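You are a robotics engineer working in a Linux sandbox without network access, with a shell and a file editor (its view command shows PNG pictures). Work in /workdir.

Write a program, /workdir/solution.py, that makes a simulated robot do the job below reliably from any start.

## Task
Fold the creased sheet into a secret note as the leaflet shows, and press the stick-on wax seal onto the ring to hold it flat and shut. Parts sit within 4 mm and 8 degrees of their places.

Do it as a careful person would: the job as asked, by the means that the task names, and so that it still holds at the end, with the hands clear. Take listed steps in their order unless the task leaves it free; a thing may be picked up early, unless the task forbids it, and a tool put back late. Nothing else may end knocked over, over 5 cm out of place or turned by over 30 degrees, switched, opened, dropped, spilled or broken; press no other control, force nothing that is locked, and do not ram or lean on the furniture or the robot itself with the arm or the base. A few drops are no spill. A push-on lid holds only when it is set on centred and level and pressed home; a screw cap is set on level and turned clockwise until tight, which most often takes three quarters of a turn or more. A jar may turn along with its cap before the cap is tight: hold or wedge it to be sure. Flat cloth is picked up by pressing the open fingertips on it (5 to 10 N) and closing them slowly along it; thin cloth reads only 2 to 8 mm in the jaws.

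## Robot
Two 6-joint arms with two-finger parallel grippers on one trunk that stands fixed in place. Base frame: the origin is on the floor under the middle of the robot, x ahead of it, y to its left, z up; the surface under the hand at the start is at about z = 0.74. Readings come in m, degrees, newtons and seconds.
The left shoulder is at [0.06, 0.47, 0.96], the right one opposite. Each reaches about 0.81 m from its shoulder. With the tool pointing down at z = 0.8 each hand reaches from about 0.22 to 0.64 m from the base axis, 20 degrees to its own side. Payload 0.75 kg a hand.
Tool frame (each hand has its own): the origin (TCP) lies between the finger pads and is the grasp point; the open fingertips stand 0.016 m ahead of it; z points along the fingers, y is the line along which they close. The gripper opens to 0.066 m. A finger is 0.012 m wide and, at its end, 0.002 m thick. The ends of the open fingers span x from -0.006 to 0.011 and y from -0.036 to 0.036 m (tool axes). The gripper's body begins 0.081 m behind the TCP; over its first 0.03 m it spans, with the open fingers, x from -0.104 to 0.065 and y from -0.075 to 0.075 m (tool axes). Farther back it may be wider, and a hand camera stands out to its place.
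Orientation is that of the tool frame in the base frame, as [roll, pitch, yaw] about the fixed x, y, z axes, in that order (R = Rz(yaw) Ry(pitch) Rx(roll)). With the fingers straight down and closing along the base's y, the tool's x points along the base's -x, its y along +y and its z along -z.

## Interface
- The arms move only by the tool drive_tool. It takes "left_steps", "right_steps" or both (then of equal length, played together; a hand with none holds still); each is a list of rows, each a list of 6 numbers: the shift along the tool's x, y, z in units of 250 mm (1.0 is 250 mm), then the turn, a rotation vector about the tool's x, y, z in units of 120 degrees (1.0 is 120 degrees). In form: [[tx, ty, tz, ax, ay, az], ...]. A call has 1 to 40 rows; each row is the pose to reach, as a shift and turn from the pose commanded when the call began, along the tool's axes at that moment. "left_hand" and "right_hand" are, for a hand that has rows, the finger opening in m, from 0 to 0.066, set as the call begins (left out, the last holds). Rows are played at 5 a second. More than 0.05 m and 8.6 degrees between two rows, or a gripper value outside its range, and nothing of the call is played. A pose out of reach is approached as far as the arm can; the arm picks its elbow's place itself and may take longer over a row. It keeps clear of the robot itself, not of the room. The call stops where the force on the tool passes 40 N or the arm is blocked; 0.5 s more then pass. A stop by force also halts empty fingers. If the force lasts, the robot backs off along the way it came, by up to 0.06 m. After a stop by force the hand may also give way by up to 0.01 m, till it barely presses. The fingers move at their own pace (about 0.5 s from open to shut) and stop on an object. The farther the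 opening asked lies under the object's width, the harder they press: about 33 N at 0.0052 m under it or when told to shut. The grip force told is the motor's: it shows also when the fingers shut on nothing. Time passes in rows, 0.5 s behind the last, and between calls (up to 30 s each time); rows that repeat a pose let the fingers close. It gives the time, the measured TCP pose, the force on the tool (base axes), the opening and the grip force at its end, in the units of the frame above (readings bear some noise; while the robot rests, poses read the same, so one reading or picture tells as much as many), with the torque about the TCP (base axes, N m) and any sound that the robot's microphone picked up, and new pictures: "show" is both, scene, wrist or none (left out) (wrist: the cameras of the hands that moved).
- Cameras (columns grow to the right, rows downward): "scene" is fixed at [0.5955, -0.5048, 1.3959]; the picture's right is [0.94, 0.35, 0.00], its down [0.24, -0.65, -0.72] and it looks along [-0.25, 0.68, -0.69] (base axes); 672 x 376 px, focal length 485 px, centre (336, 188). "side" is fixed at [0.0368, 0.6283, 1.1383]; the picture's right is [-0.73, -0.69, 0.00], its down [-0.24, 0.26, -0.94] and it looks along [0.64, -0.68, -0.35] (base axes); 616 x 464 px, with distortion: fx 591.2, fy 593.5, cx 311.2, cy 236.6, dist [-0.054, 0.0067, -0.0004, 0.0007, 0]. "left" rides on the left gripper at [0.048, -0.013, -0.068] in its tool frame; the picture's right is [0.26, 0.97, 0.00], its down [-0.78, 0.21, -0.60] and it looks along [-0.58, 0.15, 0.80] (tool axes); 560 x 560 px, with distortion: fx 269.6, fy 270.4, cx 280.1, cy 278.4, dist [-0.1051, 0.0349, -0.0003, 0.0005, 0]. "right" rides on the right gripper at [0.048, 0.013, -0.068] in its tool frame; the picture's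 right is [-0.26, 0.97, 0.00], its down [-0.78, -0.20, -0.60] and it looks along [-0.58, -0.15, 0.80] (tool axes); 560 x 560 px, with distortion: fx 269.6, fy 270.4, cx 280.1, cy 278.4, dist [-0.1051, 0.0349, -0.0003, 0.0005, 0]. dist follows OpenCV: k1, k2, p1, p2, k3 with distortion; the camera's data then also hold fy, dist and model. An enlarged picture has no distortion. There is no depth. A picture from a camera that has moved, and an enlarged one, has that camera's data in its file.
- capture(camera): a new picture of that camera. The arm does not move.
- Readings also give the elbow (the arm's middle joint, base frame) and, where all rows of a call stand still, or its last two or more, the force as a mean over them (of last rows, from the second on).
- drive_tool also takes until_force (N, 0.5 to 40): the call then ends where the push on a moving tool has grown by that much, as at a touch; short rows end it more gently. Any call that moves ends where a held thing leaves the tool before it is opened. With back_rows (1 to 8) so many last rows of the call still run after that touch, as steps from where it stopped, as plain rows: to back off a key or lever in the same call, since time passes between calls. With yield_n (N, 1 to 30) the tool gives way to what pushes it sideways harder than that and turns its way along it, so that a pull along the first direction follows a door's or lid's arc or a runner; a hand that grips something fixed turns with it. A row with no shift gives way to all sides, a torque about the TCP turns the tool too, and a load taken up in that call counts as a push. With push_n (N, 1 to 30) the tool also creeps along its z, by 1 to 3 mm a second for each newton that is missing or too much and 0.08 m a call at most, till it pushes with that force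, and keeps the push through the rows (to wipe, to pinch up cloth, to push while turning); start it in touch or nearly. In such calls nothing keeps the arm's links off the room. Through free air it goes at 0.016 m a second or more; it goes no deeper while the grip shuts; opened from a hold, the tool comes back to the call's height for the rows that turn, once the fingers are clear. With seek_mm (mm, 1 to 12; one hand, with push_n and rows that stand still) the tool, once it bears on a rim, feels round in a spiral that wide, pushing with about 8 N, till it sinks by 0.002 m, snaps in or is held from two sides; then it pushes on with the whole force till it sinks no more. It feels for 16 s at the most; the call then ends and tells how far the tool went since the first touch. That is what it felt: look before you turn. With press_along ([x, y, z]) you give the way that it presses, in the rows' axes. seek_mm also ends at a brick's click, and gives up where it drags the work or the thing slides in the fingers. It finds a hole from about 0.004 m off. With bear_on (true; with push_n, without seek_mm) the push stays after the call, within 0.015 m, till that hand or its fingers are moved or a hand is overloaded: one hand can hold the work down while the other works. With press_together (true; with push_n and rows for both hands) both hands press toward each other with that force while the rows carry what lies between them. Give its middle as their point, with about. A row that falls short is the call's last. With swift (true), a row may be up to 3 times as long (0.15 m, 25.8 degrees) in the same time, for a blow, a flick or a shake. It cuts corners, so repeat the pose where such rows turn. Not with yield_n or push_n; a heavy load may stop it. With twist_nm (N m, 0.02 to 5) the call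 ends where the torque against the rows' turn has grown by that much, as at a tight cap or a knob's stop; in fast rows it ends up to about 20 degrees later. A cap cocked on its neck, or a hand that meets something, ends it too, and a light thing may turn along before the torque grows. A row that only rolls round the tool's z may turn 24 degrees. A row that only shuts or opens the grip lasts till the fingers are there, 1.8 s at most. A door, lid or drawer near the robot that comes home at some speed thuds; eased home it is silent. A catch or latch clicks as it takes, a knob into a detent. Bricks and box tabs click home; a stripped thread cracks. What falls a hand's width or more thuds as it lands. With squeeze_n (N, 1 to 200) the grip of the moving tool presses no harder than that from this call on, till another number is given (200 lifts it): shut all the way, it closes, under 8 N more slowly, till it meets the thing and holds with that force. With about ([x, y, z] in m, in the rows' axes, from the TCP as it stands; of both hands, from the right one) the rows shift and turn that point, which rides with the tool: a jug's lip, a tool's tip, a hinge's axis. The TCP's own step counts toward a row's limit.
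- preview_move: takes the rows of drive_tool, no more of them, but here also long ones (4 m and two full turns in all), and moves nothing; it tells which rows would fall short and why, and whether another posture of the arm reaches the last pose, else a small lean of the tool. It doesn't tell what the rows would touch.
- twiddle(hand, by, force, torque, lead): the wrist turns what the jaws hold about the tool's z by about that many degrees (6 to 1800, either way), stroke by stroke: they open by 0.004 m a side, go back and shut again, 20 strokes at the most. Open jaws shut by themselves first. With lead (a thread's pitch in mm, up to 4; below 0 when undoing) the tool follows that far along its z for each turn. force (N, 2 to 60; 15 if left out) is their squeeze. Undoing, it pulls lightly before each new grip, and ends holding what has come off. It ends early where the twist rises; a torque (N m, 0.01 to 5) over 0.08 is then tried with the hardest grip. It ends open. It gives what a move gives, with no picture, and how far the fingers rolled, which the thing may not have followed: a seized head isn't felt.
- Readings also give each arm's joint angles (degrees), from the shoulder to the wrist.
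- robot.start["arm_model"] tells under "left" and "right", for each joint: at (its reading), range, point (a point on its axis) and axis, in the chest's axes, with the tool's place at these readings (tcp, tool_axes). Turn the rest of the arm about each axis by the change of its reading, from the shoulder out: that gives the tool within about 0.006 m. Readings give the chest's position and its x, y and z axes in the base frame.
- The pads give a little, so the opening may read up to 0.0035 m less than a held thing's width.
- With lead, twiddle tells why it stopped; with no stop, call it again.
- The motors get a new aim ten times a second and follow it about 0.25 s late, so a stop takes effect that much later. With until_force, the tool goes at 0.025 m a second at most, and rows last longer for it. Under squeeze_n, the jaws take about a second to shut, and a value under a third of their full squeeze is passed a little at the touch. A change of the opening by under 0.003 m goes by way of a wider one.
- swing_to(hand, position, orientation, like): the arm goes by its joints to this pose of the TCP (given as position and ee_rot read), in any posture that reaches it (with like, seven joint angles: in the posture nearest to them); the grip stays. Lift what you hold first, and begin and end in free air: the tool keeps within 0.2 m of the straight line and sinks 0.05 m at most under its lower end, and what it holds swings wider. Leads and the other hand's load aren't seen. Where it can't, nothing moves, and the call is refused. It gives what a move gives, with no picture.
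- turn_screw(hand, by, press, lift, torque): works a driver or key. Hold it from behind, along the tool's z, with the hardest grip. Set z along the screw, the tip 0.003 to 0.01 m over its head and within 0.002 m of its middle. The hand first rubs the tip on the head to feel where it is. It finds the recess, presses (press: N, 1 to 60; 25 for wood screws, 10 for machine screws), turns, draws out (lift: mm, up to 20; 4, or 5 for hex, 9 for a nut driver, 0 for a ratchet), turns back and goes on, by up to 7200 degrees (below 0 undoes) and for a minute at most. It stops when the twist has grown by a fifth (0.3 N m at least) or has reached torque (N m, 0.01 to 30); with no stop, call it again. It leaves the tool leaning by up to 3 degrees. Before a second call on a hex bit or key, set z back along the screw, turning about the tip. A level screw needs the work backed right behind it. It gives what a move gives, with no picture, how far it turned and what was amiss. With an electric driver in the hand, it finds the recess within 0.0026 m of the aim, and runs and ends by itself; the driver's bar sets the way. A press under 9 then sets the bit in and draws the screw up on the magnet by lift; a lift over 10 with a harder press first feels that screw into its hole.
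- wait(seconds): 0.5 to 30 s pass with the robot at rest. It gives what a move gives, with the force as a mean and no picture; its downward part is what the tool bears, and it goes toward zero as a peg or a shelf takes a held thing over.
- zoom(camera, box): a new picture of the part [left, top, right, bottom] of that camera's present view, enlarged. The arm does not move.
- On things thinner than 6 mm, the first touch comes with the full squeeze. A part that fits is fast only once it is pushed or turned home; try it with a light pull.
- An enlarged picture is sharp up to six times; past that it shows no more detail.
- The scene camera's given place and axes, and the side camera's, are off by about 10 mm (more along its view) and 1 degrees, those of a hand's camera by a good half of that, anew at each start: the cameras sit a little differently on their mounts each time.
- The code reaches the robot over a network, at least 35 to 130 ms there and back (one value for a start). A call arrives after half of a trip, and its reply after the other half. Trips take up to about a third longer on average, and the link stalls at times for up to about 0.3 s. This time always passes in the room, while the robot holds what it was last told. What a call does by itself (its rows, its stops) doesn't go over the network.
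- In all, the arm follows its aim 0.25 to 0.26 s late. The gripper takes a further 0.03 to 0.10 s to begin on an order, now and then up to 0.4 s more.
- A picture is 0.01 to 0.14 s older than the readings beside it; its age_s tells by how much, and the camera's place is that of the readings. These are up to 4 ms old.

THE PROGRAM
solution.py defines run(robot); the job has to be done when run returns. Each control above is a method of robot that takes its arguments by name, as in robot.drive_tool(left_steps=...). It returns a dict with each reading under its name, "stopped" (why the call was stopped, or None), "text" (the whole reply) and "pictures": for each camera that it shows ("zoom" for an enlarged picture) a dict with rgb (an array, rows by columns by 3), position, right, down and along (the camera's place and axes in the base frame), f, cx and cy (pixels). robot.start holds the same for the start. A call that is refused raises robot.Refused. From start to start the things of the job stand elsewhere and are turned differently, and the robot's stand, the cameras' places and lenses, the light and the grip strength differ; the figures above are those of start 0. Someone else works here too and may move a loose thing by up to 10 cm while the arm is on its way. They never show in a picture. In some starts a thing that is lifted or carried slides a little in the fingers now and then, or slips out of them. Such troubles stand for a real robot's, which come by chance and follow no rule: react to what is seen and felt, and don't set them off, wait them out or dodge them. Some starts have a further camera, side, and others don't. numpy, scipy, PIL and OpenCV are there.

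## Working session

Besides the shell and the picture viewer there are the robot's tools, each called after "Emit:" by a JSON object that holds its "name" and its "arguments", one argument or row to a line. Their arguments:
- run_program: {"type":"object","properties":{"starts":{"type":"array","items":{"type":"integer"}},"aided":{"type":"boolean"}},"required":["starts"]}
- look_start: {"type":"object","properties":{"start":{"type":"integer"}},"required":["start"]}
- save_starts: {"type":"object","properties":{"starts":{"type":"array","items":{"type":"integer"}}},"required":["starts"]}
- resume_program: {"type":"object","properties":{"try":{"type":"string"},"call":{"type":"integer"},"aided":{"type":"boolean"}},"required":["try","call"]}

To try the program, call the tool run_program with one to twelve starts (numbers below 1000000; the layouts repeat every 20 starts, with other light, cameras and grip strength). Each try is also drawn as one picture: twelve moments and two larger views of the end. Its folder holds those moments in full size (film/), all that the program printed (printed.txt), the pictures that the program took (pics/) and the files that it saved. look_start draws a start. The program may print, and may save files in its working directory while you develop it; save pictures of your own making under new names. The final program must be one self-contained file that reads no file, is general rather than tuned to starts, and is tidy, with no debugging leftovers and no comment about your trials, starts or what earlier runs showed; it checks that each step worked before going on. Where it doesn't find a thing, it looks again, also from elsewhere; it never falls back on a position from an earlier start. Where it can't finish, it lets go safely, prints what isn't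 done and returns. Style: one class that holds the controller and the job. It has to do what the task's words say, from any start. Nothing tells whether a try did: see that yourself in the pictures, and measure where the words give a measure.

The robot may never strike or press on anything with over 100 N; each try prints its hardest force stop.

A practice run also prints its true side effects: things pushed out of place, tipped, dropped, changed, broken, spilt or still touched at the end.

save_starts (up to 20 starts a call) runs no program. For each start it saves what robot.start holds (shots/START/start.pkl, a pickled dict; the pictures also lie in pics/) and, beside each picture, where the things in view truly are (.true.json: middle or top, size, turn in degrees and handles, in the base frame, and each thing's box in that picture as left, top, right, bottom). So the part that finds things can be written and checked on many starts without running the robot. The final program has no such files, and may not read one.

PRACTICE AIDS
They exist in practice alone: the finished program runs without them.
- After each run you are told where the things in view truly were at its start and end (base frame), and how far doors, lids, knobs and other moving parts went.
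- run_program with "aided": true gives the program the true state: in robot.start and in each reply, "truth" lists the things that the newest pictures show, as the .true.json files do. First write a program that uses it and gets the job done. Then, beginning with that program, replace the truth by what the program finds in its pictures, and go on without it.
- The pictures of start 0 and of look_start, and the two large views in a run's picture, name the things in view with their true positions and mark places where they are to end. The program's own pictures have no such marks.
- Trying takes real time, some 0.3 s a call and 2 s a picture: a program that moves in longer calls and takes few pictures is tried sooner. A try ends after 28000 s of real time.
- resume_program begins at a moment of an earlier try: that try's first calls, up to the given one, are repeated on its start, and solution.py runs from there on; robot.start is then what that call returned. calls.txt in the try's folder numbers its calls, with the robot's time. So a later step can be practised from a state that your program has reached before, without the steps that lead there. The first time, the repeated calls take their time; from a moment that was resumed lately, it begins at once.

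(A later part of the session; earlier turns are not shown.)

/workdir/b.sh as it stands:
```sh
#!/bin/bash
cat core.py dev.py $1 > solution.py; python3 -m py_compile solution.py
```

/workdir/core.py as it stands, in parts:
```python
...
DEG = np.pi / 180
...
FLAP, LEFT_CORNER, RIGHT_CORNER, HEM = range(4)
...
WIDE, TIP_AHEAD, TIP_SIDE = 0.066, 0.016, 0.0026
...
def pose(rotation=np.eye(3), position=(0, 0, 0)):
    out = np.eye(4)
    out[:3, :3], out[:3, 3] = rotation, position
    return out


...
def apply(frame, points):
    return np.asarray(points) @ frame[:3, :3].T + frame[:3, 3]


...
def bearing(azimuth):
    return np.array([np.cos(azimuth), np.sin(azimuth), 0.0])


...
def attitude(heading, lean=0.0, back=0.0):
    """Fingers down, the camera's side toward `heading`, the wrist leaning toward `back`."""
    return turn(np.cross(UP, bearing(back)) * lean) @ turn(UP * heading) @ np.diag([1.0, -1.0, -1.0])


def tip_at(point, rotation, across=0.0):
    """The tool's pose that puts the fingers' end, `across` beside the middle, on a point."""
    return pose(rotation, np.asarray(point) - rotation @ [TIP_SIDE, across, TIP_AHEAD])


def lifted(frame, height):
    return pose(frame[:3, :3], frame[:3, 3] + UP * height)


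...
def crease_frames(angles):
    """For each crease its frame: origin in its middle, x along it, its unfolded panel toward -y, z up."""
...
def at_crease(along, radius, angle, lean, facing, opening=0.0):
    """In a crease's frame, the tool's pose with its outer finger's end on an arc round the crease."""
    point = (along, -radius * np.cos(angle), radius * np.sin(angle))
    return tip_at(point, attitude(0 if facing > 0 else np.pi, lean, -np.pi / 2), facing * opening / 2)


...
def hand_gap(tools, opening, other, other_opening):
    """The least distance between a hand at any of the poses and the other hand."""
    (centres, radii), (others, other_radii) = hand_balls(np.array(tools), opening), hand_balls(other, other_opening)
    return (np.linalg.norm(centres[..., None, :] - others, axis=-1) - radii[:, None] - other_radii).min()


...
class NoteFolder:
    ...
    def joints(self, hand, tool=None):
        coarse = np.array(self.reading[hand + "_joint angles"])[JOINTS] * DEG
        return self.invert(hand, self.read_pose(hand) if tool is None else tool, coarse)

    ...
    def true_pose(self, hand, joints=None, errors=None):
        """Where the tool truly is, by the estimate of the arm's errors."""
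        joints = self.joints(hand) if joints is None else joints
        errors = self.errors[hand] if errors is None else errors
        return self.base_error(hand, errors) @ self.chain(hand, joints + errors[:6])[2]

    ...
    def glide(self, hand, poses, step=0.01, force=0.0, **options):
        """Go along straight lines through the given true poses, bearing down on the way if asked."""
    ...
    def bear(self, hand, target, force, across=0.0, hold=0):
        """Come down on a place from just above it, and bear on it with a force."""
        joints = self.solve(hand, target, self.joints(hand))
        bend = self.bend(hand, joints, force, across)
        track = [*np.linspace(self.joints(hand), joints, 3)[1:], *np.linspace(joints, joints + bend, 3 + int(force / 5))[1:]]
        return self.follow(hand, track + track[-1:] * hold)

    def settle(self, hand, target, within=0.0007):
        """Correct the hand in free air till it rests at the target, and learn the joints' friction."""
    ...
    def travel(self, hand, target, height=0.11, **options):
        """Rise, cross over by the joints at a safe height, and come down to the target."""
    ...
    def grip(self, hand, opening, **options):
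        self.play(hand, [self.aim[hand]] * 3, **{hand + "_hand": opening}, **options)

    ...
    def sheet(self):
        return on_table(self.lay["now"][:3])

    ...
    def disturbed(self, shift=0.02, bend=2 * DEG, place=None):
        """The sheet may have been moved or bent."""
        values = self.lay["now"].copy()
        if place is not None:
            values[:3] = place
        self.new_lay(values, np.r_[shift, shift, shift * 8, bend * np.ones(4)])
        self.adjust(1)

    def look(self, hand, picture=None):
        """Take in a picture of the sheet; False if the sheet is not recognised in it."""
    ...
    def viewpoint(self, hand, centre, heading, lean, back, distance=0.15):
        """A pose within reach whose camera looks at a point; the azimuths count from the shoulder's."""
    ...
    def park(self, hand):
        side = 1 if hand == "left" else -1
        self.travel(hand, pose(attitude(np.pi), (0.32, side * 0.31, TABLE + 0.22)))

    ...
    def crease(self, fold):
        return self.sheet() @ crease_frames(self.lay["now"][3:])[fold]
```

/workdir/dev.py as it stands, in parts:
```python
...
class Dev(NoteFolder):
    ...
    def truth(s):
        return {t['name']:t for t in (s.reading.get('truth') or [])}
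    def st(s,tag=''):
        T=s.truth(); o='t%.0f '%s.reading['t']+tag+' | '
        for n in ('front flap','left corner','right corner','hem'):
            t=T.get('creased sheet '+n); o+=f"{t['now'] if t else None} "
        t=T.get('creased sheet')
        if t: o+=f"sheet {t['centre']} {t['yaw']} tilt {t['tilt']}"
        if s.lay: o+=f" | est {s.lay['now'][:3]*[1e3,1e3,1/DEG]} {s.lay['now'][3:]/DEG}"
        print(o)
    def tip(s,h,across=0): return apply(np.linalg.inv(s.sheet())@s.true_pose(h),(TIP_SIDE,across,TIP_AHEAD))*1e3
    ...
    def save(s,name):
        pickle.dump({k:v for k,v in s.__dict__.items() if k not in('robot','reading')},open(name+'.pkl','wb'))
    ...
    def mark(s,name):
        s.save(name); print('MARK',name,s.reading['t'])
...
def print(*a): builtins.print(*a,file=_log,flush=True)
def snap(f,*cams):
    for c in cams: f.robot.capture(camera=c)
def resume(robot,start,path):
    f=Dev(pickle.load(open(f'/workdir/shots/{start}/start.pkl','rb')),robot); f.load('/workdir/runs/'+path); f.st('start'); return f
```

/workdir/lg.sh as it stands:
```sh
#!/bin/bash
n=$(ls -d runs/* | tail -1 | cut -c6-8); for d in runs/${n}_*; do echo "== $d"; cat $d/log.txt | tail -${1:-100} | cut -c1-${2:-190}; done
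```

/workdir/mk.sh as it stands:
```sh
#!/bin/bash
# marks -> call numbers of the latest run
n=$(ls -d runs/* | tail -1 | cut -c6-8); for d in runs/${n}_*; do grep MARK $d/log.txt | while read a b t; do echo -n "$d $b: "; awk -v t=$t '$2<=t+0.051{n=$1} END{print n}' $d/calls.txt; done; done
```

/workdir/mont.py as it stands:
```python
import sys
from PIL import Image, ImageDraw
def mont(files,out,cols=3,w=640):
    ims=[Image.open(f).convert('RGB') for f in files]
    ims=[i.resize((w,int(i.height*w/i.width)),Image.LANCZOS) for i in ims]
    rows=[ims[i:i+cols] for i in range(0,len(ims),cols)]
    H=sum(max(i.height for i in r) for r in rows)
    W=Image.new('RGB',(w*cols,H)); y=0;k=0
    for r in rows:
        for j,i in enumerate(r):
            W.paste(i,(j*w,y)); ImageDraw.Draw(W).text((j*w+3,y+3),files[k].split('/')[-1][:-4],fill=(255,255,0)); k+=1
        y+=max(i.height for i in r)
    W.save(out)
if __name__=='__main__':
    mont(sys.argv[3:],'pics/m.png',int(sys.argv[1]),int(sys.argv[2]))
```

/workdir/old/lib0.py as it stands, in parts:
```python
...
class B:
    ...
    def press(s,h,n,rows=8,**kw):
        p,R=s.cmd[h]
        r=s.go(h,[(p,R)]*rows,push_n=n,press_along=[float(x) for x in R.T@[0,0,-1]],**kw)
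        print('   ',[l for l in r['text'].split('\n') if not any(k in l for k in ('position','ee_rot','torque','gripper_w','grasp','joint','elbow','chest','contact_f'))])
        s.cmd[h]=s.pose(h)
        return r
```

View /workdir/pics/m.png

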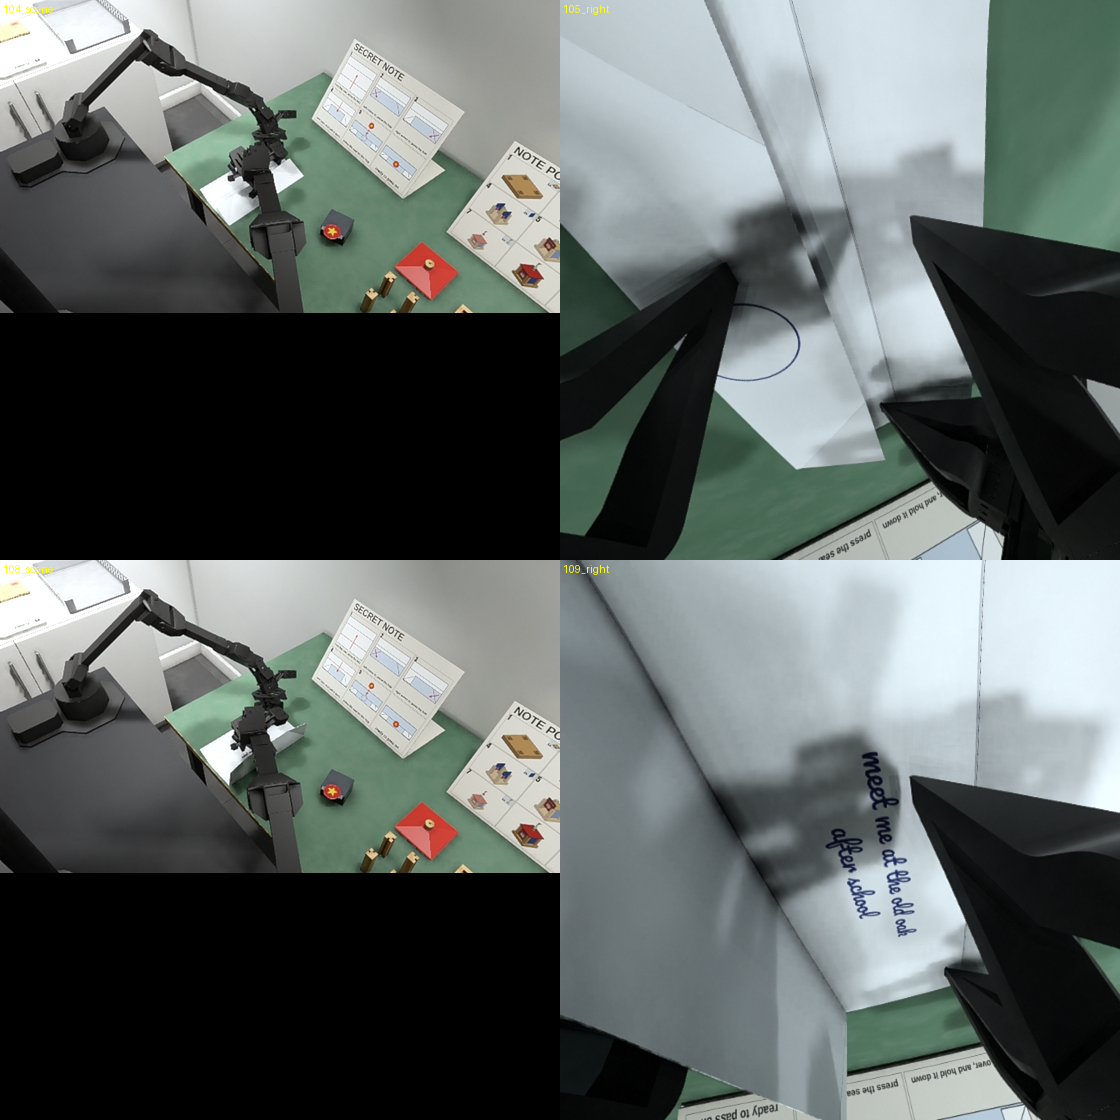

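```bash
cd /workdir && cat > ex3.py <<'E'
def run(robot):
    f=resume(robot,9,'024_start9/over.pkl')
    C=f.crease(FLAP); h='right'; facing=-1; o=0.04
    ang=lambda:f.truth()['creased sheet front flap']['now']
    P=lambda al,r,a,lean:C@at_crease(al,r,a*DEG,lean*DEG,facing,o)
    def Q(al,r,z,lean): return lifted(C@at_crease(al,r,np.pi,lean*DEG,facing,o),z)
    f.glide(h,[Q(-0.04,0.03,0.006,12)],0.006,**{h+'_hand':o})
    first=True
    for al,r,F in ((-0.04,0.005,10),(-0.04,0.005,20),(-0.01,0.005,20),(-0.07,0.005,20),(-0.1,0.005,20),(-0.025,0.005,20),(-0.055,0.005,20)):
        if not first:
            a=ang(); a0=min(a-25,140)
            f.glide(h,[lifted(P(al,0.04,a0,20),0.05),P(al,0.04,a0,20)]+[P(al,0.04,b,20) for b in np.linspace(a0,170,5)[1:]],0.012)
        first=False
        f.glide(h,[Q(al,0.022,0.005,8),Q(al,r,0.004,6)],0.006); f.settle(h,Q(al,r,0.003,6),0.001)
        f.bear(h,Q(al,r,0,6),F,facing*o/2,2); a=ang(); print(al,r,F,'tip',f.tip(h,facing*o/2),f.tip(h,-facing*o/2)[2],f.reading['right_contact_force'],a)
        f.glide(h,[Q(al,r,0.006,6),Q(al,-0.01,0.03,6),Q(al,-0.04,0.08,6)],0.012); robot.wait(seconds=1); f.st('lifted')
    f.mark('pressed')
E
./b.sh ex3.py
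```

```text
(no output)
```

Emit:
{"name": "resume_program", "arguments": {
  "try": "024_start9",
  "call": 81,
  "aided": true
}}

```text
start 9: the program crashed; ended at 172 s after 21 calls; force stops 0; side effects: wj note is still touched; wj note flap is still touched; picture: runs/025_start9/film.png
truly, at the start (base frame, m): creased sheet middle [0.424, 0.106, 0.74], turned -24.0 degrees; stick-on wax seal middle [0.434, -0.175, 0.787], turned -71.0 degrees; creased sheet left corner middle [0.279, 0.069, 0.751], turned to -16.0 degrees (shut -180.0, open 0.0); creased sheet front flap middle [0.392, 0.036, 0.75], turned to 17.8 degrees (shut 180.0, open 0.0); creased sheet hem middle [0.453, 0.171, 0.749], turned to 19.9 degrees (shut 180.0, open 0.0); seal holder middle [0.464, -0.165, 0.762], turned -71.0 degrees; grooved post middle [0.365, -0.365, 0.785], turned 0.0 degrees; creased sheet right corner middle [0.492, -0.027, 0.751], turned to -16.0 degrees (shut -180.0, open 0.0); grooved post middle [0.43, -0.365, 0.785], turned 180.0 degrees; grooved post middle [0.365, -0.43, 0.785], turned -90.0 degrees; grooved post middle [0.43, -0.43, 0.785], turned -90.0 degrees
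truly, at the end (base frame, m): creased sheet middle [0.399, 0.066, 0.74], turned 11.0 degrees; stick-on wax seal middle [0.434, -0.175, 0.787], turned -71.0 degrees; creased sheet right corner middle [0.514, 0.088, 0.747], turned to -15.1 degrees (shut -180.0, open 0.0); creased sheet front flap middle [0.402, 0.051, 0.742], turned to 177.5 degrees (shut 180.0, open 0.0); creased sheet hem middle [0.386, 0.135, 0.751], turned to 24.1 degrees (shut 180.0, open 0.0); creased sheet left corner middle [0.283, 0.046, 0.747], turned to -15.1 degrees (shut -180.0, open 0.0); seal holder middle [0.464, -0.165, 0.762], turned -71.0 degrees; leaflet middle [0.804, -0.007, 0.873], turned -94.0 degrees
truly, parts that move: creased sheet left corner turns from -180 (shut) to 0 (open) degrees: -16 at the start, -16 to -14.3 on the way, -15.1 at the end; creased sheet front flap turns from 180 (shut) to 0 (open) degrees: 17.8 at the start, 17.1 to 180.1 on the way, 177.5 at the end; creased sheet hem turns from 180 (shut) to 0 (open) degrees: 19.9 at the start, 19.9 to 26.1 on the way, 24.1 at the end; creased sheet right corner turns from -180 (shut) to 0 (open) degrees: -16 at the start, -16 to -14.2 on the way, -15.1 at the end
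Traceback (most recent call last):
  File "solution.py", line 731, in run
    f.glide(h,[Q(al,0.022,0.005,8),Q(al,r,0.004,6)],0.006); f.settle(h,Q(al,r,0.003,6),0.001)
    ~~~~~~~^^^^^^^^^^^^^^^^^^^^^^^^^^^^^^^^^^^^^^^^^^^^^^^
  File "solution.py", line 408, in glide
    joints = self.solve(hand, waypoint, joints)
  File "solution.py", line 340, in solve
    return self.invert(hand, target, near + errors[:6]) - errors[:6]
           ~~~~~~~~~~~^^^^^^^^^^^^^^^^^^^^^^^^^^^^^^^^^
  File "solution.py", line 316, in invert
    raise Trouble(f"the {hand} arm cannot reach {target[:3, 3].round(3)}")
<run_path>.Trouble: the right arm cannot reach [0.39 0.07 0.77]
```

```bash
cd /workdir && ./lg.sh 100 100; ./mk.sh
```

```text
== runs/025_start9
t136 start | 170.0 -15.0 -14.9 24.4 sheet [0.392, 0.085, 0.74] 0.0 tilt 0 | est [392.73  79.08   0.3
-0.04 0.005 10 tip [-39.12 -40.77  -0.54] 3.619854361425262 [5.1, 10.4, 16.0] 180.1
t148 lifted | 107.4 -15.1 -15.1 24.1 sheet [0.398, 0.067, 0.74] 10.0 tilt 0 | est [392.73  79.08   0
-0.04 0.005 20 tip [-39.32 -41.65  -0.67] 2.706771460433606 [-0.1, 3.8, 26.5] 180.1
t166 lifted | 111.4 -15.1 -15.1 24.1 sheet [0.399, 0.066, 0.74] 11.0 tilt 0 | est [392.73  79.08   0
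```

```bash
cd /workdir && cat > ex3.py <<'E'
def run(robot):
    f=resume(robot,9,'024_start9/over.pkl')
    C=f.crease(FLAP); h='right'
    ang=lambda:f.truth()['creased sheet front flap']['now']
    def where(): t=f.truth()['creased sheet']; return '%s %s a%.1f'%(t['centre'][:2],t['yaw'],ang())
    f.glide(h,[C@at_crease(-0.04,0.044,a*DEG,20*DEG,-1,WIDE) for a in (150,120,90,70)],0.012); print(where())
    f.glide(h,[lifted(f.true_pose(h),0.06)]); f.grip(h,0); print(where()); f.mark('stands')
    def P(al,r,a,lean,z=0):
        R=attitude(-np.pi/2-25*DEG,lean*DEG,-np.pi/2)
        return C@tip_at((al,-r*np.cos(a*DEG),r*np.sin(a*DEG)+z),R)
    first=True
    for al,r,F,hold in ((-0.04,0.005,10,1),(-0.04,0.005,10,10),(-0.04,0.005,20,1),(-0.055,0.005,20,1),(-0.085,0.005,20,1),(-0.115,0.005,20,1),(-0.01,0.005,20,1)):
        a=ang(); a0=min(a-30,120); am=max(al,-0.06)
        if first: f.travel(h,P(am,0.04,a0,20))
        else: f.glide(h,[P(am,0.04,a0,20,0.03),P(am,0.04,a0,20)],0.015)
        f.glide(h,[P(am,0.04-0.02*t,a0+(165-a0)*t,20-8*t) for t in np.linspace(0,1,6)[1:]],0.01); w0=where()
        first=False
        f.glide(h,[P(al,r+0.005,180,10,0.005)],0.006); f.settle(h,P(al,r+0.005,180,10,0.004),0.001); w1=where()
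        f.bear(h,P(al,r+0.005,180,10,0.001),F,0,hold); print(al,r,F,'tip',f.tip(h),f.reading['right_contact_force'],w0,w1,where())
        f.glide(h,[P(al,r,180,10,0.006),P(am,-0.03,180,20,0.05)],0.012); robot.wait(seconds=1); print('   lifted',where())
    f.mark('pressed')
E
./b.sh ex3.py
```

```text
(no output)
```

Emit:
{"name": "resume_program", "arguments": {
  "try": "024_start9",
  "call": 81,
  "aided": true
}}

```text
start 9: the program ran to its end; ended at 233 s after 57 calls; force stops 0; side effects: wj note is still touched; picture: runs/026_start9/film.png
truly, at the start (base frame, m): creased sheet middle [0.424, 0.106, 0.74], turned -24.0 degrees; stick-on wax seal middle [0.434, -0.175, 0.787], turned -71.0 degrees; creased sheet left corner middle [0.279, 0.069, 0.751], turned to -16.0 degrees (shut -180.0, open 0.0); creased sheet front flap middle [0.392, 0.036, 0.75], turned to 17.8 degrees (shut 180.0, open 0.0); creased sheet hem middle [0.453, 0.171, 0.749], turned to 19.9 degrees (shut 180.0, open 0.0); seal holder middle [0.464, -0.165, 0.762], turned -71.0 degrees; grooved post middle [0.365, -0.365, 0.785], turned 0.0 degrees; creased sheet right corner middle [0.492, -0.027, 0.751], turned to -16.0 degrees (shut -180.0, open 0.0); grooved post middle [0.43, -0.365, 0.785], turned 180.0 degrees; grooved post middle [0.365, -0.43, 0.785], turned -90.0 degrees; grooved post middle [0.43, -0.43, 0.785], turned -90.0 degrees
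truly, at the end (base frame, m): creased sheet middle [0.392, 0.081, 0.74], turned 2.0 degrees; stick-on wax seal middle [0.434, -0.175, 0.787], turned -71.0 degrees; creased sheet right corner middle [0.509, 0.087, 0.749], turned to -15.1 degrees (shut -180.0, open 0.0); creased sheet front flap middle [0.393, 0.067, 0.743], turned to 175.3 degrees (shut 180.0, open 0.0); creased sheet hem middle [0.389, 0.152, 0.751], turned to 24.4 degrees (shut 180.0, open 0.0); creased sheet left corner middle [0.275, 0.078, 0.749], turned to -15.2 degrees (shut -180.0, open 0.0); seal holder middle [0.464, -0.165, 0.762], turned -71.0 degrees; leaflet middle [0.804, -0.007, 0.873], turned -94.0 degrees; grooved post middle [0.365, -0.365, 0.785], turned 0.0 degrees; grooved post middle [0.43, -0.365, 0.785], turned 180.0 degrees; grooved post middle [0.365, -0.43, 0.785], turned -90.0 degrees; grooved post middle [0.43, -0.43, 0.785], turned -90.0 degrees; post box roof middle [0.56, -0.395, 0.765], turned -90.0 degrees
truly, parts that move: creased sheet left corner turns from -180 (shut) to 0 (open) degrees: -16 at the start, -16 to -15 on the way, -15.2 at the end; creased sheet front flap turns from 180 (shut) to 0 (open) degrees: 17.8 at the start, 17.8 to 180.1 on the way, 175.3 at the end; creased sheet hem turns from 180 (shut) to 0 (open) degrees: 19.9 at the start, 19.9 to 24.4 on the way, 24.4 at the end; creased sheet right corner turns from -180 (shut) to 0 (open) degrees: -16 at the start, -16 to -14.9 on the way, -15.1 at the end
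```

```bash
cd /workdir && ./lg.sh 100 190; ./mk.sh
```

```text
== runs/026_start9
t136 start | 170.0 -15.0 -14.9 24.4 sheet [0.392, 0.085, 0.74] 0.0 tilt 0 | est [392.73  79.08   0.37] [17.21 16.32 15.4  24.42]
[0.392, 0.085] 0.0 a86.6
[0.392, 0.085] 0.0 a86.4
MARK stands 141.6
-0.04 0.005 10 tip [-39.93 -36.03   0.54] [1.3, 3.2, 13.4] [0.392, 0.085] 0.0 a161.2 [0.392, 0.085] 0.0 a157.3 [0.392, 0.085] 0.0 a180.1
   lifted [0.392, 0.085] 0.0 a163.0
-0.04 0.005 10 tip [-40.21 -36.62   0.35] [-2.6, 0.5, 13.1] [0.392, 0.085] 0.0 a163.8 [0.392, 0.085] 0.0 a163.0 [0.392, 0.085] 1.0 a180.1
   lifted [0.392, 0.085] 1.0 a175.3
-0.04 0.005 20 tip [-40.94 -36.96   0.16] [1.0, 5.1, 23.7] [0.392, 0.085] 1.0 a175.3 [0.392, 0.085] 1.0 a175.3 [0.392, 0.084] 1.0 a180.1
   lifted [0.392, 0.084] 1.0 a171.3
-0.055 0.005 20 tip [-54.4  -37.33   0.14] [1.1, 7.5, 24.6] [0.392, 0.084] 1.0 a171.3 [0.392, 0.084] 1.0 a171.3 [0.392, 0.084] 1.0 a180.1
   lifted [0.392, 0.083] 1.0 a171.2
-0.085 0.005 20 tip [-85.79 -37.97  -0.12] [3.0, 11.1, 24.9] [0.392, 0.083] 1.0 a171.1 [0.392, 0.083] 1.0 a175.3 [0.392, 0.083] 1.0 a180.1
   lifted [0.392, 0.083] 2.0 a175.3
-0.115 0.005 20 tip [-114.37  -38.11    0.01] [2.8, 9.4, 25.4] [0.392, 0.083] 2.0 a175.3 [0.392, 0.083] 2.0 a175.3 [0.392, 0.083] 2.0 a180.1
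   lifted [0.392, 0.082] 2.0 a175.3
-0.01 0.005 20 tip [ -9.42 -37.78   0.14] [0.8, 6.1, 23.9] [0.392, 0.082] 2.0 a175.3 [0.392, 0.082] 2.0 a175.3 [0.392, 0.082] 2.0 a180.1
   lifted [0.392, 0.081] 2.0 a175.3
MARK pressed 231.2
runs/026_start9 stands: 84
runs/026_start9 pressed: 137
```

```bash
cd /workdir
cat > ex3.py <<'E'
NAMES=('front flap','left corner','right corner','hem')
def hold(f,h,X,Y,back,lean,heading,F=8):
    H=f.sheet()@tip_at((X,Y,0),attitude(heading*DEG,lean*DEG,back*DEG))
    f.travel(h,lifted(H,0.015),**{h+'_hand':0}); f.settle(h,lifted(H,0.005),0.0015); f.bear(h,H,F); print('hold',f.tip(h),f.joints(h)/DEG)
def fold(f,h,k,along,r,reach,skew,facing,spots):
    other='left' if h=='right' else 'right'
    ang=lambda:abs(f.truth()['creased sheet '+NAMES[k]]['now'])
    def where(): t=f.truth()['creased sheet']; return '%s %s a%.1f'%(t['centre'][:2],t['yaw'],ang())
    f.lay['now'][3]=np.pi if k!=FLAP else f.lay['now'][3]
    C=f.crease(k); back=-np.pi/2+skew*DEG
    def S(a,lean): return C@tip_at((along,-r*np.cos(a*DEG),r*np.sin(a*DEG)),attitude(back+facing*np.pi/2,lean*DEG,back),facing*WIDE/2)
    a0=max(ang()-10,7); T1=S(a0,45); T0=pose(position=C[:3,:3]@bearing(back)*reach)@T1
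    arc=[S(a,max(25,63-a)) for a in (20,40,60,80,100,120,140,160)]
    print('gap',hand_gap([T0,T1]+arc,WIDE,f.true_pose(other),0))
    f.travel(h,lifted(T0,0.005),**{h+'_hand':WIDE}); f.settle(h,T0,0.0015); print(where(),f.joints(h)/DEG); snap(f,h)
    f.glide(h,[T1],0.006); print('in',where()); f.glide(h,arc[:3],0.006); print('60',where()); f.glide(h,arc[3:],0.006); print('160',where()); snap(f,h)
    f.glide(h,arc[-2:1:-2],0.012); f.glide(h,[lifted(f.true_pose(h),0.05)],0.012); print('stands',where())
    def P(al,r,a,lean,z=0): return C@tip_at((al,-r*np.cos(a*DEG),r*np.sin(a*DEG)+z),attitude(-np.pi/2,lean*DEG,-np.pi/2))
    a0=min(ang()-35,120); al=spots[0]
    push=[P(al,r-(r-0.018)*t,a0+(160-a0)*t,22-10*t) for t in np.linspace(0,1,6)]
    print('gap',hand_gap(push+[P(al,0.01,180,10) for al in spots],0,f.true_pose(other),0))
    f.travel(h,push[0],**{h+'_hand':0}); f.glide(h,push[1:],0.008); print('pushed',where())
    for al in spots:
        f.glide(h,[P(al,0.01,180,10,0.005)],0.008); f.settle(h,P(al,0.01,180,10,0.004),0.001); w1=where()
        f.bear(h,P(al,0.01,180,10,0.001),12,0,8); print(al,'tip',apply(np.linalg.inv(C)@f.true_pose(h),(TIP_SIDE,0,TIP_AHEAD))*1e3,f.reading[h+'_contact_force'],w1,where())
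        f.glide(h,[P(al,0.01,180,10,0.008)],0.008)
    f.glide(h,[lifted(f.true_pose(h),0.05)],0.012); f.st('done'); f.lay['now'][3+k]=ang()*DEG
def run(robot):
    f=resume(robot,9,'026_start9/pressed.pkl')
    f.glide('left',[lifted(f.true_pose('left'),0.05)]); f.park('right')
    f.lay['now'][3]=175*DEG; f.disturbed(0.01,0.05)
    f.travel('left',f.viewpoint('left',f.sheet()[:3,3],50,0,0),left_hand=WIDE); f.look('left'); f.st('seen'); f.park('left')
    hold(f,'right',0.04,-0.02,-90,35,180)
    fold(f,'left',LEFT_CORNER,0,0.028,0.03,-45,-1,(0,)); f.mark('left')
    f.park('left'); f.glide('right',[lifted(f.true_pose('right'),0.03)])
    hold(f,'right',-0.05,-0.02,-90,35,180)
    fold(f,'left',RIGHT_CORNER,0,0.028,0.03,45,1,(0,)); snap(f,'scene'); f.mark('right')
E
python3 - <<'E'
from core import *
for k,F in enumerate(crease_frames([np.pi,0,0,0])): print(k,F[:3,3].round(3),F[:3,0].round(2),-F[:3,1].round(2),F[:3,2].round(2))
E
```

```text
0 [ 0.    -0.046  0.   ] [1. 0. 0.] [-0. -1. -0.] [0. 0. 1.]
1 [-0.107 -0.009  0.   ] [-0.71 -0.71  0.  ] [-0.71  0.71  0.  ] [ 0. -0.  1.]
2 [ 0.107 -0.009 -0.   ] [-0.71  0.71  0.  ] [0.71 0.71 0.  ] [ 0. -0.  1.]
3 [0.    0.046 0.   ] [-1.  0.  0.] [ 0.  1. -0.] [0. 0. 1.]
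```

```bash
cd /workdir && sed -i 's/0.028,0.03,-45,-1/0.028,0.03,-45,1/' ex3.py && ./b.sh ex3.py
```

```text
(no output)
```

Emit:
{"name": "resume_program", "arguments": {
  "try": "026_start9",
  "call": 137,
  "aided": true
}}

```text
start 9: the program ran to its end; ended at 342 s after 62 calls; force stops 0; side effects: wj note is still touched; wj note flap is still touched; picture: runs/027_start9/film.png
truly, at the start (base frame, m): creased sheet middle [0.424, 0.106, 0.74], turned -24.0 degrees; stick-on wax seal middle [0.434, -0.175, 0.787], turned -71.0 degrees; creased sheet left corner middle [0.279, 0.069, 0.751], turned to -16.0 degrees (shut -180.0, open 0.0); creased sheet front flap middle [0.392, 0.036, 0.75], turned to 17.8 degrees (shut 180.0, open 0.0); creased sheet hem middle [0.453, 0.171, 0.749], turned to 19.9 degrees (shut 180.0, open 0.0); seal holder middle [0.464, -0.165, 0.762], turned -71.0 degrees; grooved post middle [0.365, -0.365, 0.785], turned 0.0 degrees; creased sheet right corner middle [0.492, -0.027, 0.751], turned to -16.0 degrees (shut -180.0, open 0.0); grooved post middle [0.43, -0.365, 0.785], turned 180.0 degrees; grooved post middle [0.365, -0.43, 0.785], turned -90.0 degrees; grooved post middle [0.43, -0.43, 0.785], turned -90.0 degrees
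truly, at the end (base frame, m): creased sheet middle [0.391, 0.077, 0.74], turned 2.0 degrees; stick-on wax seal middle [0.434, -0.175, 0.787], turned -71.0 degrees; creased sheet front flap middle [0.392, 0.063, 0.741], turned to 180.1 degrees (shut 180.0, open 0.0); creased sheet left corner middle [0.296, 0.054, 0.746], turned to -161.6 degrees (shut -180.0, open 0.0); creased sheet right corner middle [0.497, 0.072, 0.756], turned to -96.8 degrees (shut -180.0, open 0.0); creased sheet hem middle [0.388, 0.149, 0.75], turned to 21.3 degrees (shut 180.0, open 0.0); seal holder middle [0.464, -0.165, 0.762], turned -71.0 degrees; leaflet middle [0.804, -0.007, 0.873], turned -94.0 degrees; grooved post middle [0.365, -0.365, 0.785], turned 0.0 degrees; grooved post middle [0.43, -0.365, 0.785], turned 180.0 degrees
truly, parts that move: creased sheet left corner turns from -180 (shut) to 0 (open) degrees: -16 at the start, -180.1 to -15 on the way, -161.6 at the end; creased sheet front flap turns from 180 (shut) to 0 (open) degrees: 17.8 at the start, 17.8 to 180.1 on the way, 180.1 at the end; creased sheet hem turns from 180 (shut) to 0 (open) degrees: 19.9 at the start, 19.9 to 24.4 on the way, 21.3 at the end; creased sheet right corner turns from -180 (shut) to 0 (open) degrees: -16 at the start, -167.2 to -14.9 on the way, -96.8 at the end
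```

```bash
cd /workdir && ./lg.sh 100 190; ./mk.sh; d=$(ls -d runs/* | tail -1); python3 mont.py 3 450 $(ls $d/pics/*.png | tail -6)
```

```text
== runs/027_start9
t231 start | 175.3 -15.2 -15.1 24.4 sheet [0.392, 0.081, 0.74] 2.0 tilt 0 | est [392.73  79.08   0.37] [17.21 16.32 15.4  24.42]
  look left n 183 share 0.96 miss 0.06 strain 7.3 dtip [ 1.5  -0.9   0.21]  [49. 38. 64. -2. 77. 48.]
t240 seen | 174.7 -15.2 -15.1 24.2 sheet [0.391, 0.083, 0.74] 2.0 tilt 0 | est [391.17  79.46   2.07] [174.58  16.32  15.13  23.78]
hold [ 40.38 -21.45   0.14] [45.72 60.02 57.03 39.2  42.69 27.21]
gap -0.0018534020119578033
[0.391, 0.08] 2.0 a15.2 [ 48.83  27.79 130.91 116.73  31.34 -63.39]
in [0.391, 0.08] 2.0 a18.3
60 [0.391, 0.08] 2.0 a66.9
160 [0.391, 0.08] 2.0 a161.6
stands [0.391, 0.08] 2.0 a82.3
gap 0.02963934205238769
pushed [0.391, 0.08] 2.0 a156.9
0 tip [-0.22  9.5   1.21] [1.4, -2.3, 16.5] [0.391, 0.079] 2.0 a158.2 [0.391, 0.08] 2.0 a180.1
t292 done | 180.1 -161.9 -15.1 22.4 sheet [0.391, 0.08, 0.74] 2.0 tilt 0 | est [391.17  79.46   2.07] [180.    16.32  15.13  23.78]
MARK left 291.8
hold [-49.52 -21.15   0.24] [52.84 49.06 80.44 48.51 29.38 21.13]
gap 0.0029006834686695765
[0.391, 0.077] 2.0 a15.2 [ 25.94  50.08  78.76  59.26  45.74 -15.96]
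in [0.391, 0.077] 3.0 a17.8
60 [0.391, 0.077] 3.0 a59.0
160 [0.391, 0.077] 3.0 a157.5
stands [0.391, 0.077] 3.0 a80.5
gap -0.01809103622486509
pushed [0.392, 0.077] 3.0 a156.3
0 tip [-1.68 11.48  2.24] [-0.8, -1.0, 18.7] [0.392, 0.077] 3.0 a160.5 [0.391, 0.077] 2.0 a167.2
t342 done | 180.1 -161.6 -97.1 21.3 sheet [0.391, 0.077, 0.74] 2.0 tilt 0 | est [391.17  79.46   2.07] [180.   161.9   15.13  23.78]
MARK right 342.1
runs/027_start9 left: 170
runs/027_start9 right: 199
```

View /workdir/pics/m.png

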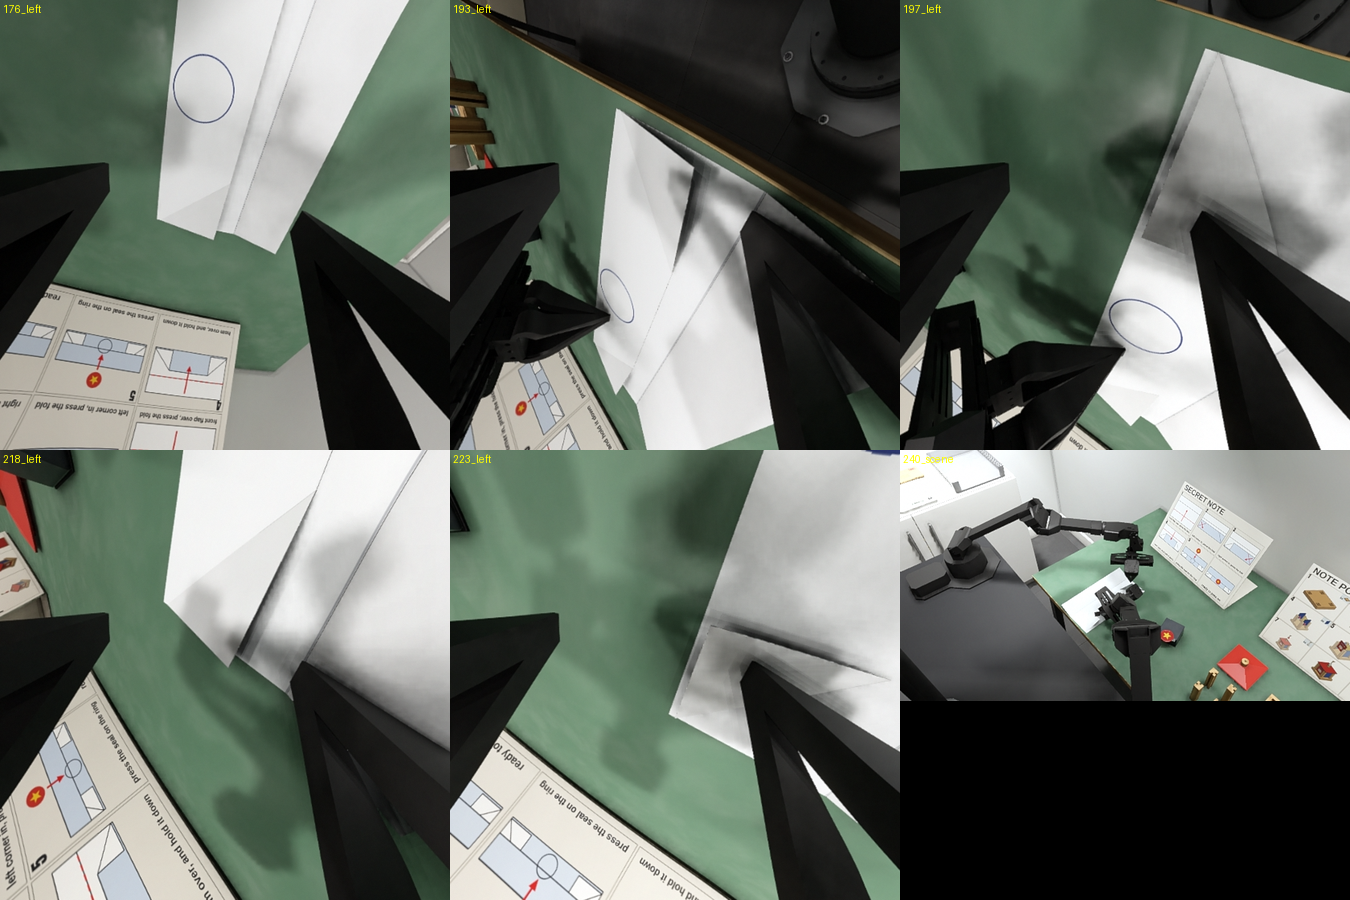

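```bash
cd /workdir && python3 - <<'E'
s=open('ex3.py').read()
s=s[:s.index('def run')]
s=s.replace("def fold(f,h,k,along,r,reach,skew,facing,spots):","def fold(f,h,k,along,r,reach,skew,facing,spots,inward=0,spat=True):")
s=s.replace("attitude(-np.pi/2,lean*DEG,-np.pi/2))","attitude(-np.pi/2+inward*np.pi,lean*DEG,-np.pi/2))")
a=s.index("    f.travel(h,lifted(T0,0.005)"); b=s.index("    def P(")
s=s[:a]+"    if spat:\n"+''.join('  '+l+'\n' for l in s[a:b].splitlines())+s[b:]
open('exlib.py','w').write(s)
E
cat > ex3.py <<'E'
def run(robot):
    f=resume(robot,9,'027_start9/right.pkl')
    fold(f,'left',RIGHT_CORNER,0,0.028,0.03,45,1,(0,),1,False); f.park('left')
    f.glide('right',[lifted(f.true_pose('right'),0.03)]); f.park('right');f.disturbed(0.01,0.05)
    f.travel('left',f.viewpoint('left',f.sheet()[:3,3],50,0,0),left_hand=WIDE); f.look('left'); f.st('seen'); f.park('left'); f.mark('corners')
    hold(f,'right',-0.055,-0.033,-90,40,180)
    fold(f,'left',HEM,-0.08,0.036,0.035,0,1,(-0.08,-0.04),1); snap(f,'scene')
    f.park('left'); f.glide('right',[lifted(f.true_pose('right'),0.03)]); f.grip('right',WIDE); f.st('free'); f.mark('hem')
    c=np.array([0.434,-0.175,0.787])
    for hd,lean,back in((0,0,0),(199,45,199)):
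        R=attitude(hd*DEG if lean else 199*DEG,lean*DEG,back*DEG); T=pose(R,c-R@[0,0,0.06 if lean==0 else 0.07]); f.travel('right',T); snap(f,'right')
    f.park('right')
    f.travel('left',f.viewpoint('left',f.sheet()[:3,3],50,0,0),left_hand=WIDE); f.disturbed(0.01,0.05); f.look('left'); f.st('seen'); f.park('left'); f.mark('end')
E
cat exlib.py ex3.py > ex4.py; ./b.sh ex4.py
```

```text
(no output)
```

Emit:
{"name": "resume_program", "arguments": {
  "try": "027_start9",
  "call": 199,
  "aided": true
}}

```text
start 9: the program ran to its end; ended at 478 s after 70 calls; force stops 0; side effects: none; picture: runs/028_start9/film.png
truly, at the start (base frame, m): creased sheet middle [0.424, 0.106, 0.74], turned -24.0 degrees; stick-on wax seal middle [0.434, -0.175, 0.787], turned -71.0 degrees; creased sheet left corner middle [0.279, 0.069, 0.751], turned to -16.0 degrees (shut -180.0, open 0.0); creased sheet front flap middle [0.392, 0.036, 0.75], turned to 17.8 degrees (shut 180.0, open 0.0); creased sheet hem middle [0.453, 0.171, 0.749], turned to 19.9 degrees (shut 180.0, open 0.0); seal holder middle [0.464, -0.165, 0.762], turned -71.0 degrees; grooved post middle [0.365, -0.365, 0.785], turned 0.0 degrees; creased sheet right corner middle [0.492, -0.027, 0.751], turned to -16.0 degrees (shut -180.0, open 0.0); grooved post middle [0.43, -0.365, 0.785], turned 180.0 degrees; grooved post middle [0.365, -0.43, 0.785], turned -90.0 degrees; grooved post middle [0.43, -0.43, 0.785], turned -90.0 degrees
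truly, at the end (base frame, m): creased sheet middle [0.39, 0.074, 0.74], turned 3.0 degrees; stick-on wax seal middle [0.434, -0.175, 0.787], turned -71.0 degrees; grooved post middle [0.365, -0.365, 0.785], turned 0.0 degrees; grooved post middle [0.43, -0.365, 0.785], turned 180.0 degrees; grooved post middle [0.365, -0.43, 0.785], turned -90.0 degrees; grooved post middle [0.43, -0.43, 0.785], turned -90.0 degrees; seal holder middle [0.464, -0.165, 0.762], turned -71.0 degrees; creased sheet hem middle [0.389, 0.094, 0.746], turned to 170.4 degrees (shut 180.0, open 0.0); post box roof middle [0.56, -0.395, 0.765], turned -90.0 degrees; creased sheet left corner middle [0.295, 0.049, 0.748], turned to -161.9 degrees (shut -180.0, open 0.0); creased sheet front flap middle [0.391, 0.059, 0.742], turned to 176.8 degrees (shut 180.0, open 0.0); creased sheet right corner middle [0.487, 0.059, 0.748], turned to -162.0 degrees (shut -180.0, open 0.0); post box base middle [0.485, -0.57, 0.75], turned -90.0 degrees
truly, parts that move: creased sheet left corner turns from -180 (shut) to 0 (open) degrees: -16 at the start, -180.1 to -15.2 on the way, -161.9 at the end; creased sheet front flap turns from 180 (shut) to 0 (open) degrees: 17.8 at the start, 17.8 to 180.1 on the way, 176.8 at the end; creased sheet hem turns from 180 (shut) to 0 (open) degrees: 19.9 at the start, 19.9 to 180.1 on the way, 170.4 at the end; creased sheet right corner turns from -180 (shut) to 0 (open) degrees: -16 at the start, -180.1 to -15.1 on the way, -162 at the end
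```

```bash
cd /workdir && ./lg.sh 100 190; ./mk.sh; d=$(ls -d runs/* | tail -1); python3 mont.py 3 520 $(ls $d/pics/*.png | tail -7 | grep -v scene)
```

```text
== runs/028_start9
t342 start | 180.1 -161.6 -96.9 21.3 sheet [0.391, 0.077, 0.74] 2.0 tilt 0 | est [391.17  79.46   2.07] [180.   161.9   97.1   23.78]
gap 0.0025902835481915326
gap 0.009940941729080159
pushed [0.392, 0.077] 3.0 a164.2
0 tip [1.08 9.29 0.61] [-5.5, 4.0, 19.1] [0.392, 0.077] 3.0 a153.9 [0.392, 0.077] 3.0 a180.1
t365 done | 180.1 -161.6 -162.0 21.3 sheet [0.392, 0.077, 0.74] 3.0 tilt 0 | est [391.17  79.46   2.07] [180.   161.9   97.1   23.78]
  look left n 190 share 0.96 miss 0.08 strain 7.1 dtip [-0.81  7.37  0.38]  [48. 38. 65. -2. 77. 48.]
t384 seen | 174.1 -161.6 -162.0 21.3 sheet [0.392, 0.076, 0.74] 3.0 tilt 0 | est [392.19  73.41   2.54] [172.63 161.9  158.98  21.32]
MARK corners 389.0
hold [-52.97 -33.97  -0.04] [50.47 46.31 89.35 68.66 26.32 -1.38]
gap 0.04213195401237184
[0.39, 0.074] 3.0 a21.3 [ 20.7   39.93  99.97  66.98  44.58 -32.25]
in [0.39, 0.074] 3.0 a21.3
60 [0.39, 0.074] 3.0 a56.4
160 [0.39, 0.074] 3.0 a162.2
stands [0.39, 0.074] 3.0 a82.5
gap 0.06383634166207544
pushed [0.39, 0.074] 3.0 a166.9
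-0.08 tip [-79.75  10.23   1.74] [-4.1, 1.4, 16.4] [0.39, 0.074] 3.0 a162.5 [0.39, 0.074] 3.0 a180.1
-0.04 tip [-39.25  10.59   1.73] [-1.4, -1.0, 19.7] [0.39, 0.074] 3.0 a175.8 [0.39, 0.074] 3.0 a180.1
t447 done | 180.1 -161.9 -162.0 171.4 sheet [0.39, 0.074, 0.74] 3.0 tilt 0 | est [392.19  73.41   2.54] [180.   161.9  158.98  21.32]
t455 free | 176.8 -161.9 -162.0 170.4 sheet [0.39, 0.074, 0.74] 3.0 tilt 0 | est [392.19  73.41   2.54] [180.   161.9  158.98 171.4 ]
MARK hem 454.8
  look left n 217 share 0.97 miss 0.07 strain 31.4 dtip [ 4.22  2.51 -0.07]  [49. 40. 62. -2. 78. 48.]
t473 seen | 176.8 -161.9 -162.0 170.4 sheet [0.39, 0.074, 0.74] 3.0 tilt 0 | est [388.47  71.75   2.85] [179.89 161.9  158.98 169.23]
MARK end 478.3
runs/028_start9 corners: 220
runs/028_start9 hem: 259
runs/028_start9 end: 269
```

View /workdir/pics/m.png

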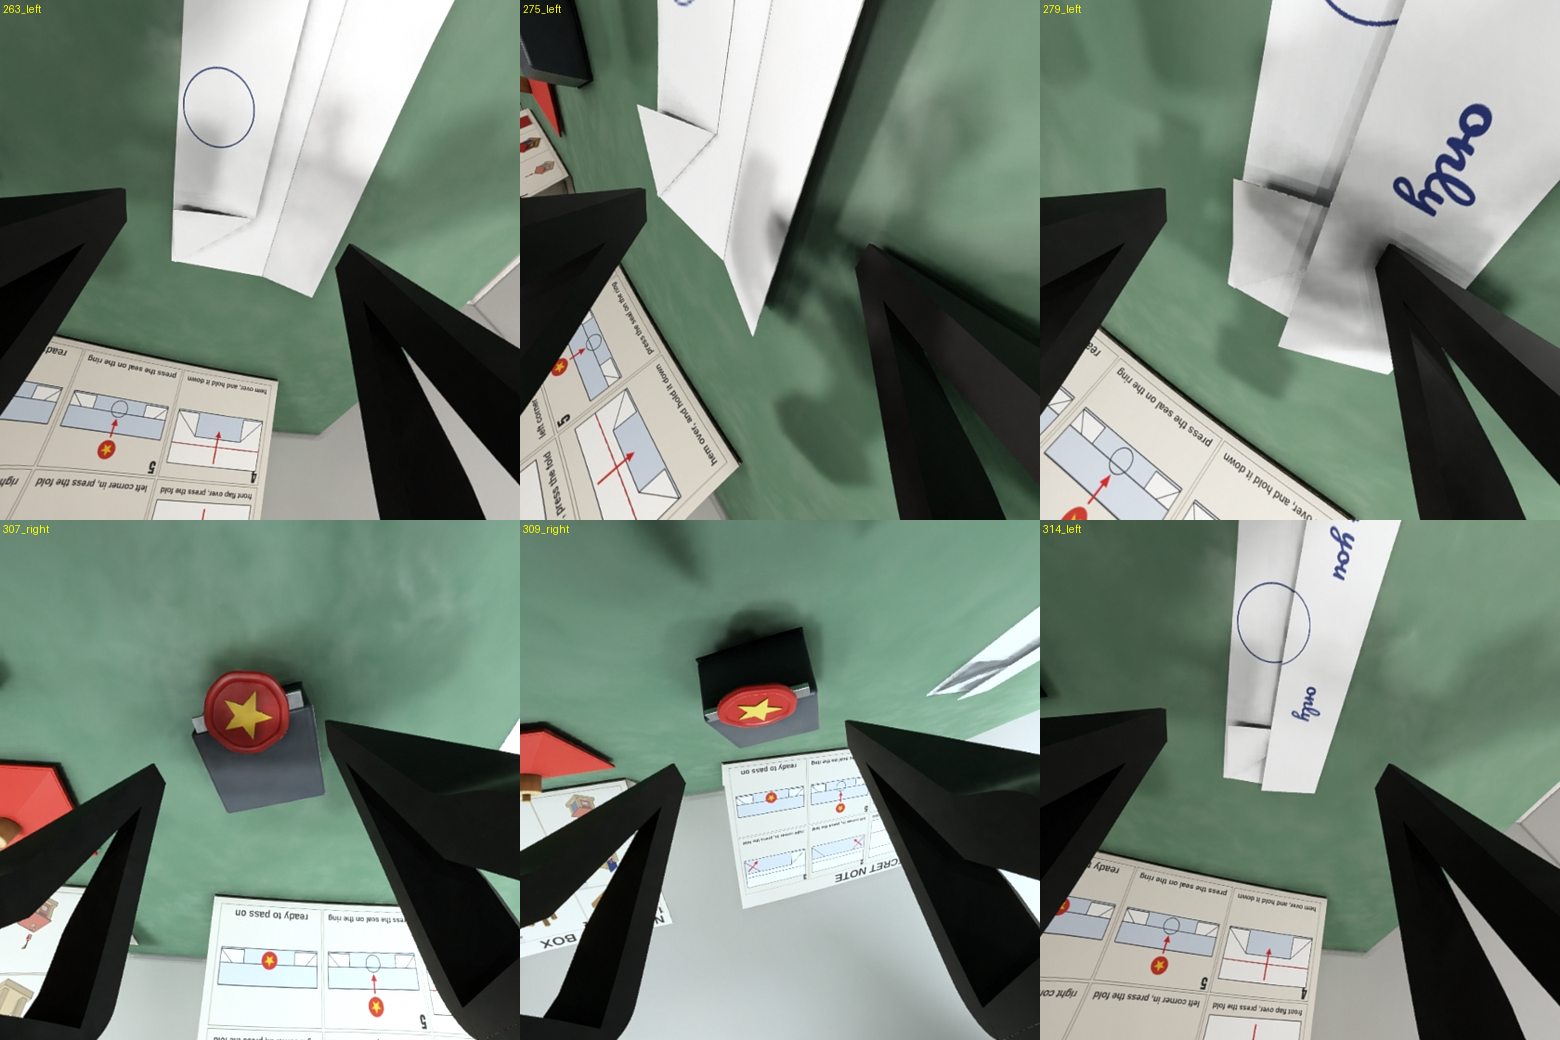

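```bash
cd /workdir
python3 - <<'E'
from PIL import Image
import numpy as np
d='runs/028_start9/pics/'
o=[]
for n,b in(('307_right',(180,140,380,340)),('309_right',(160,100,360,300))):
    im=Image.open(d+n+'.png').convert('RGB').crop(b).resize((700,700),Image.LANCZOS); o.append((np.array(im)/255.)**0.7*255)
Image.fromarray(np.hstack(o).astype('u1')).save('pics/m.png')
E
```

```text
(no output)
```

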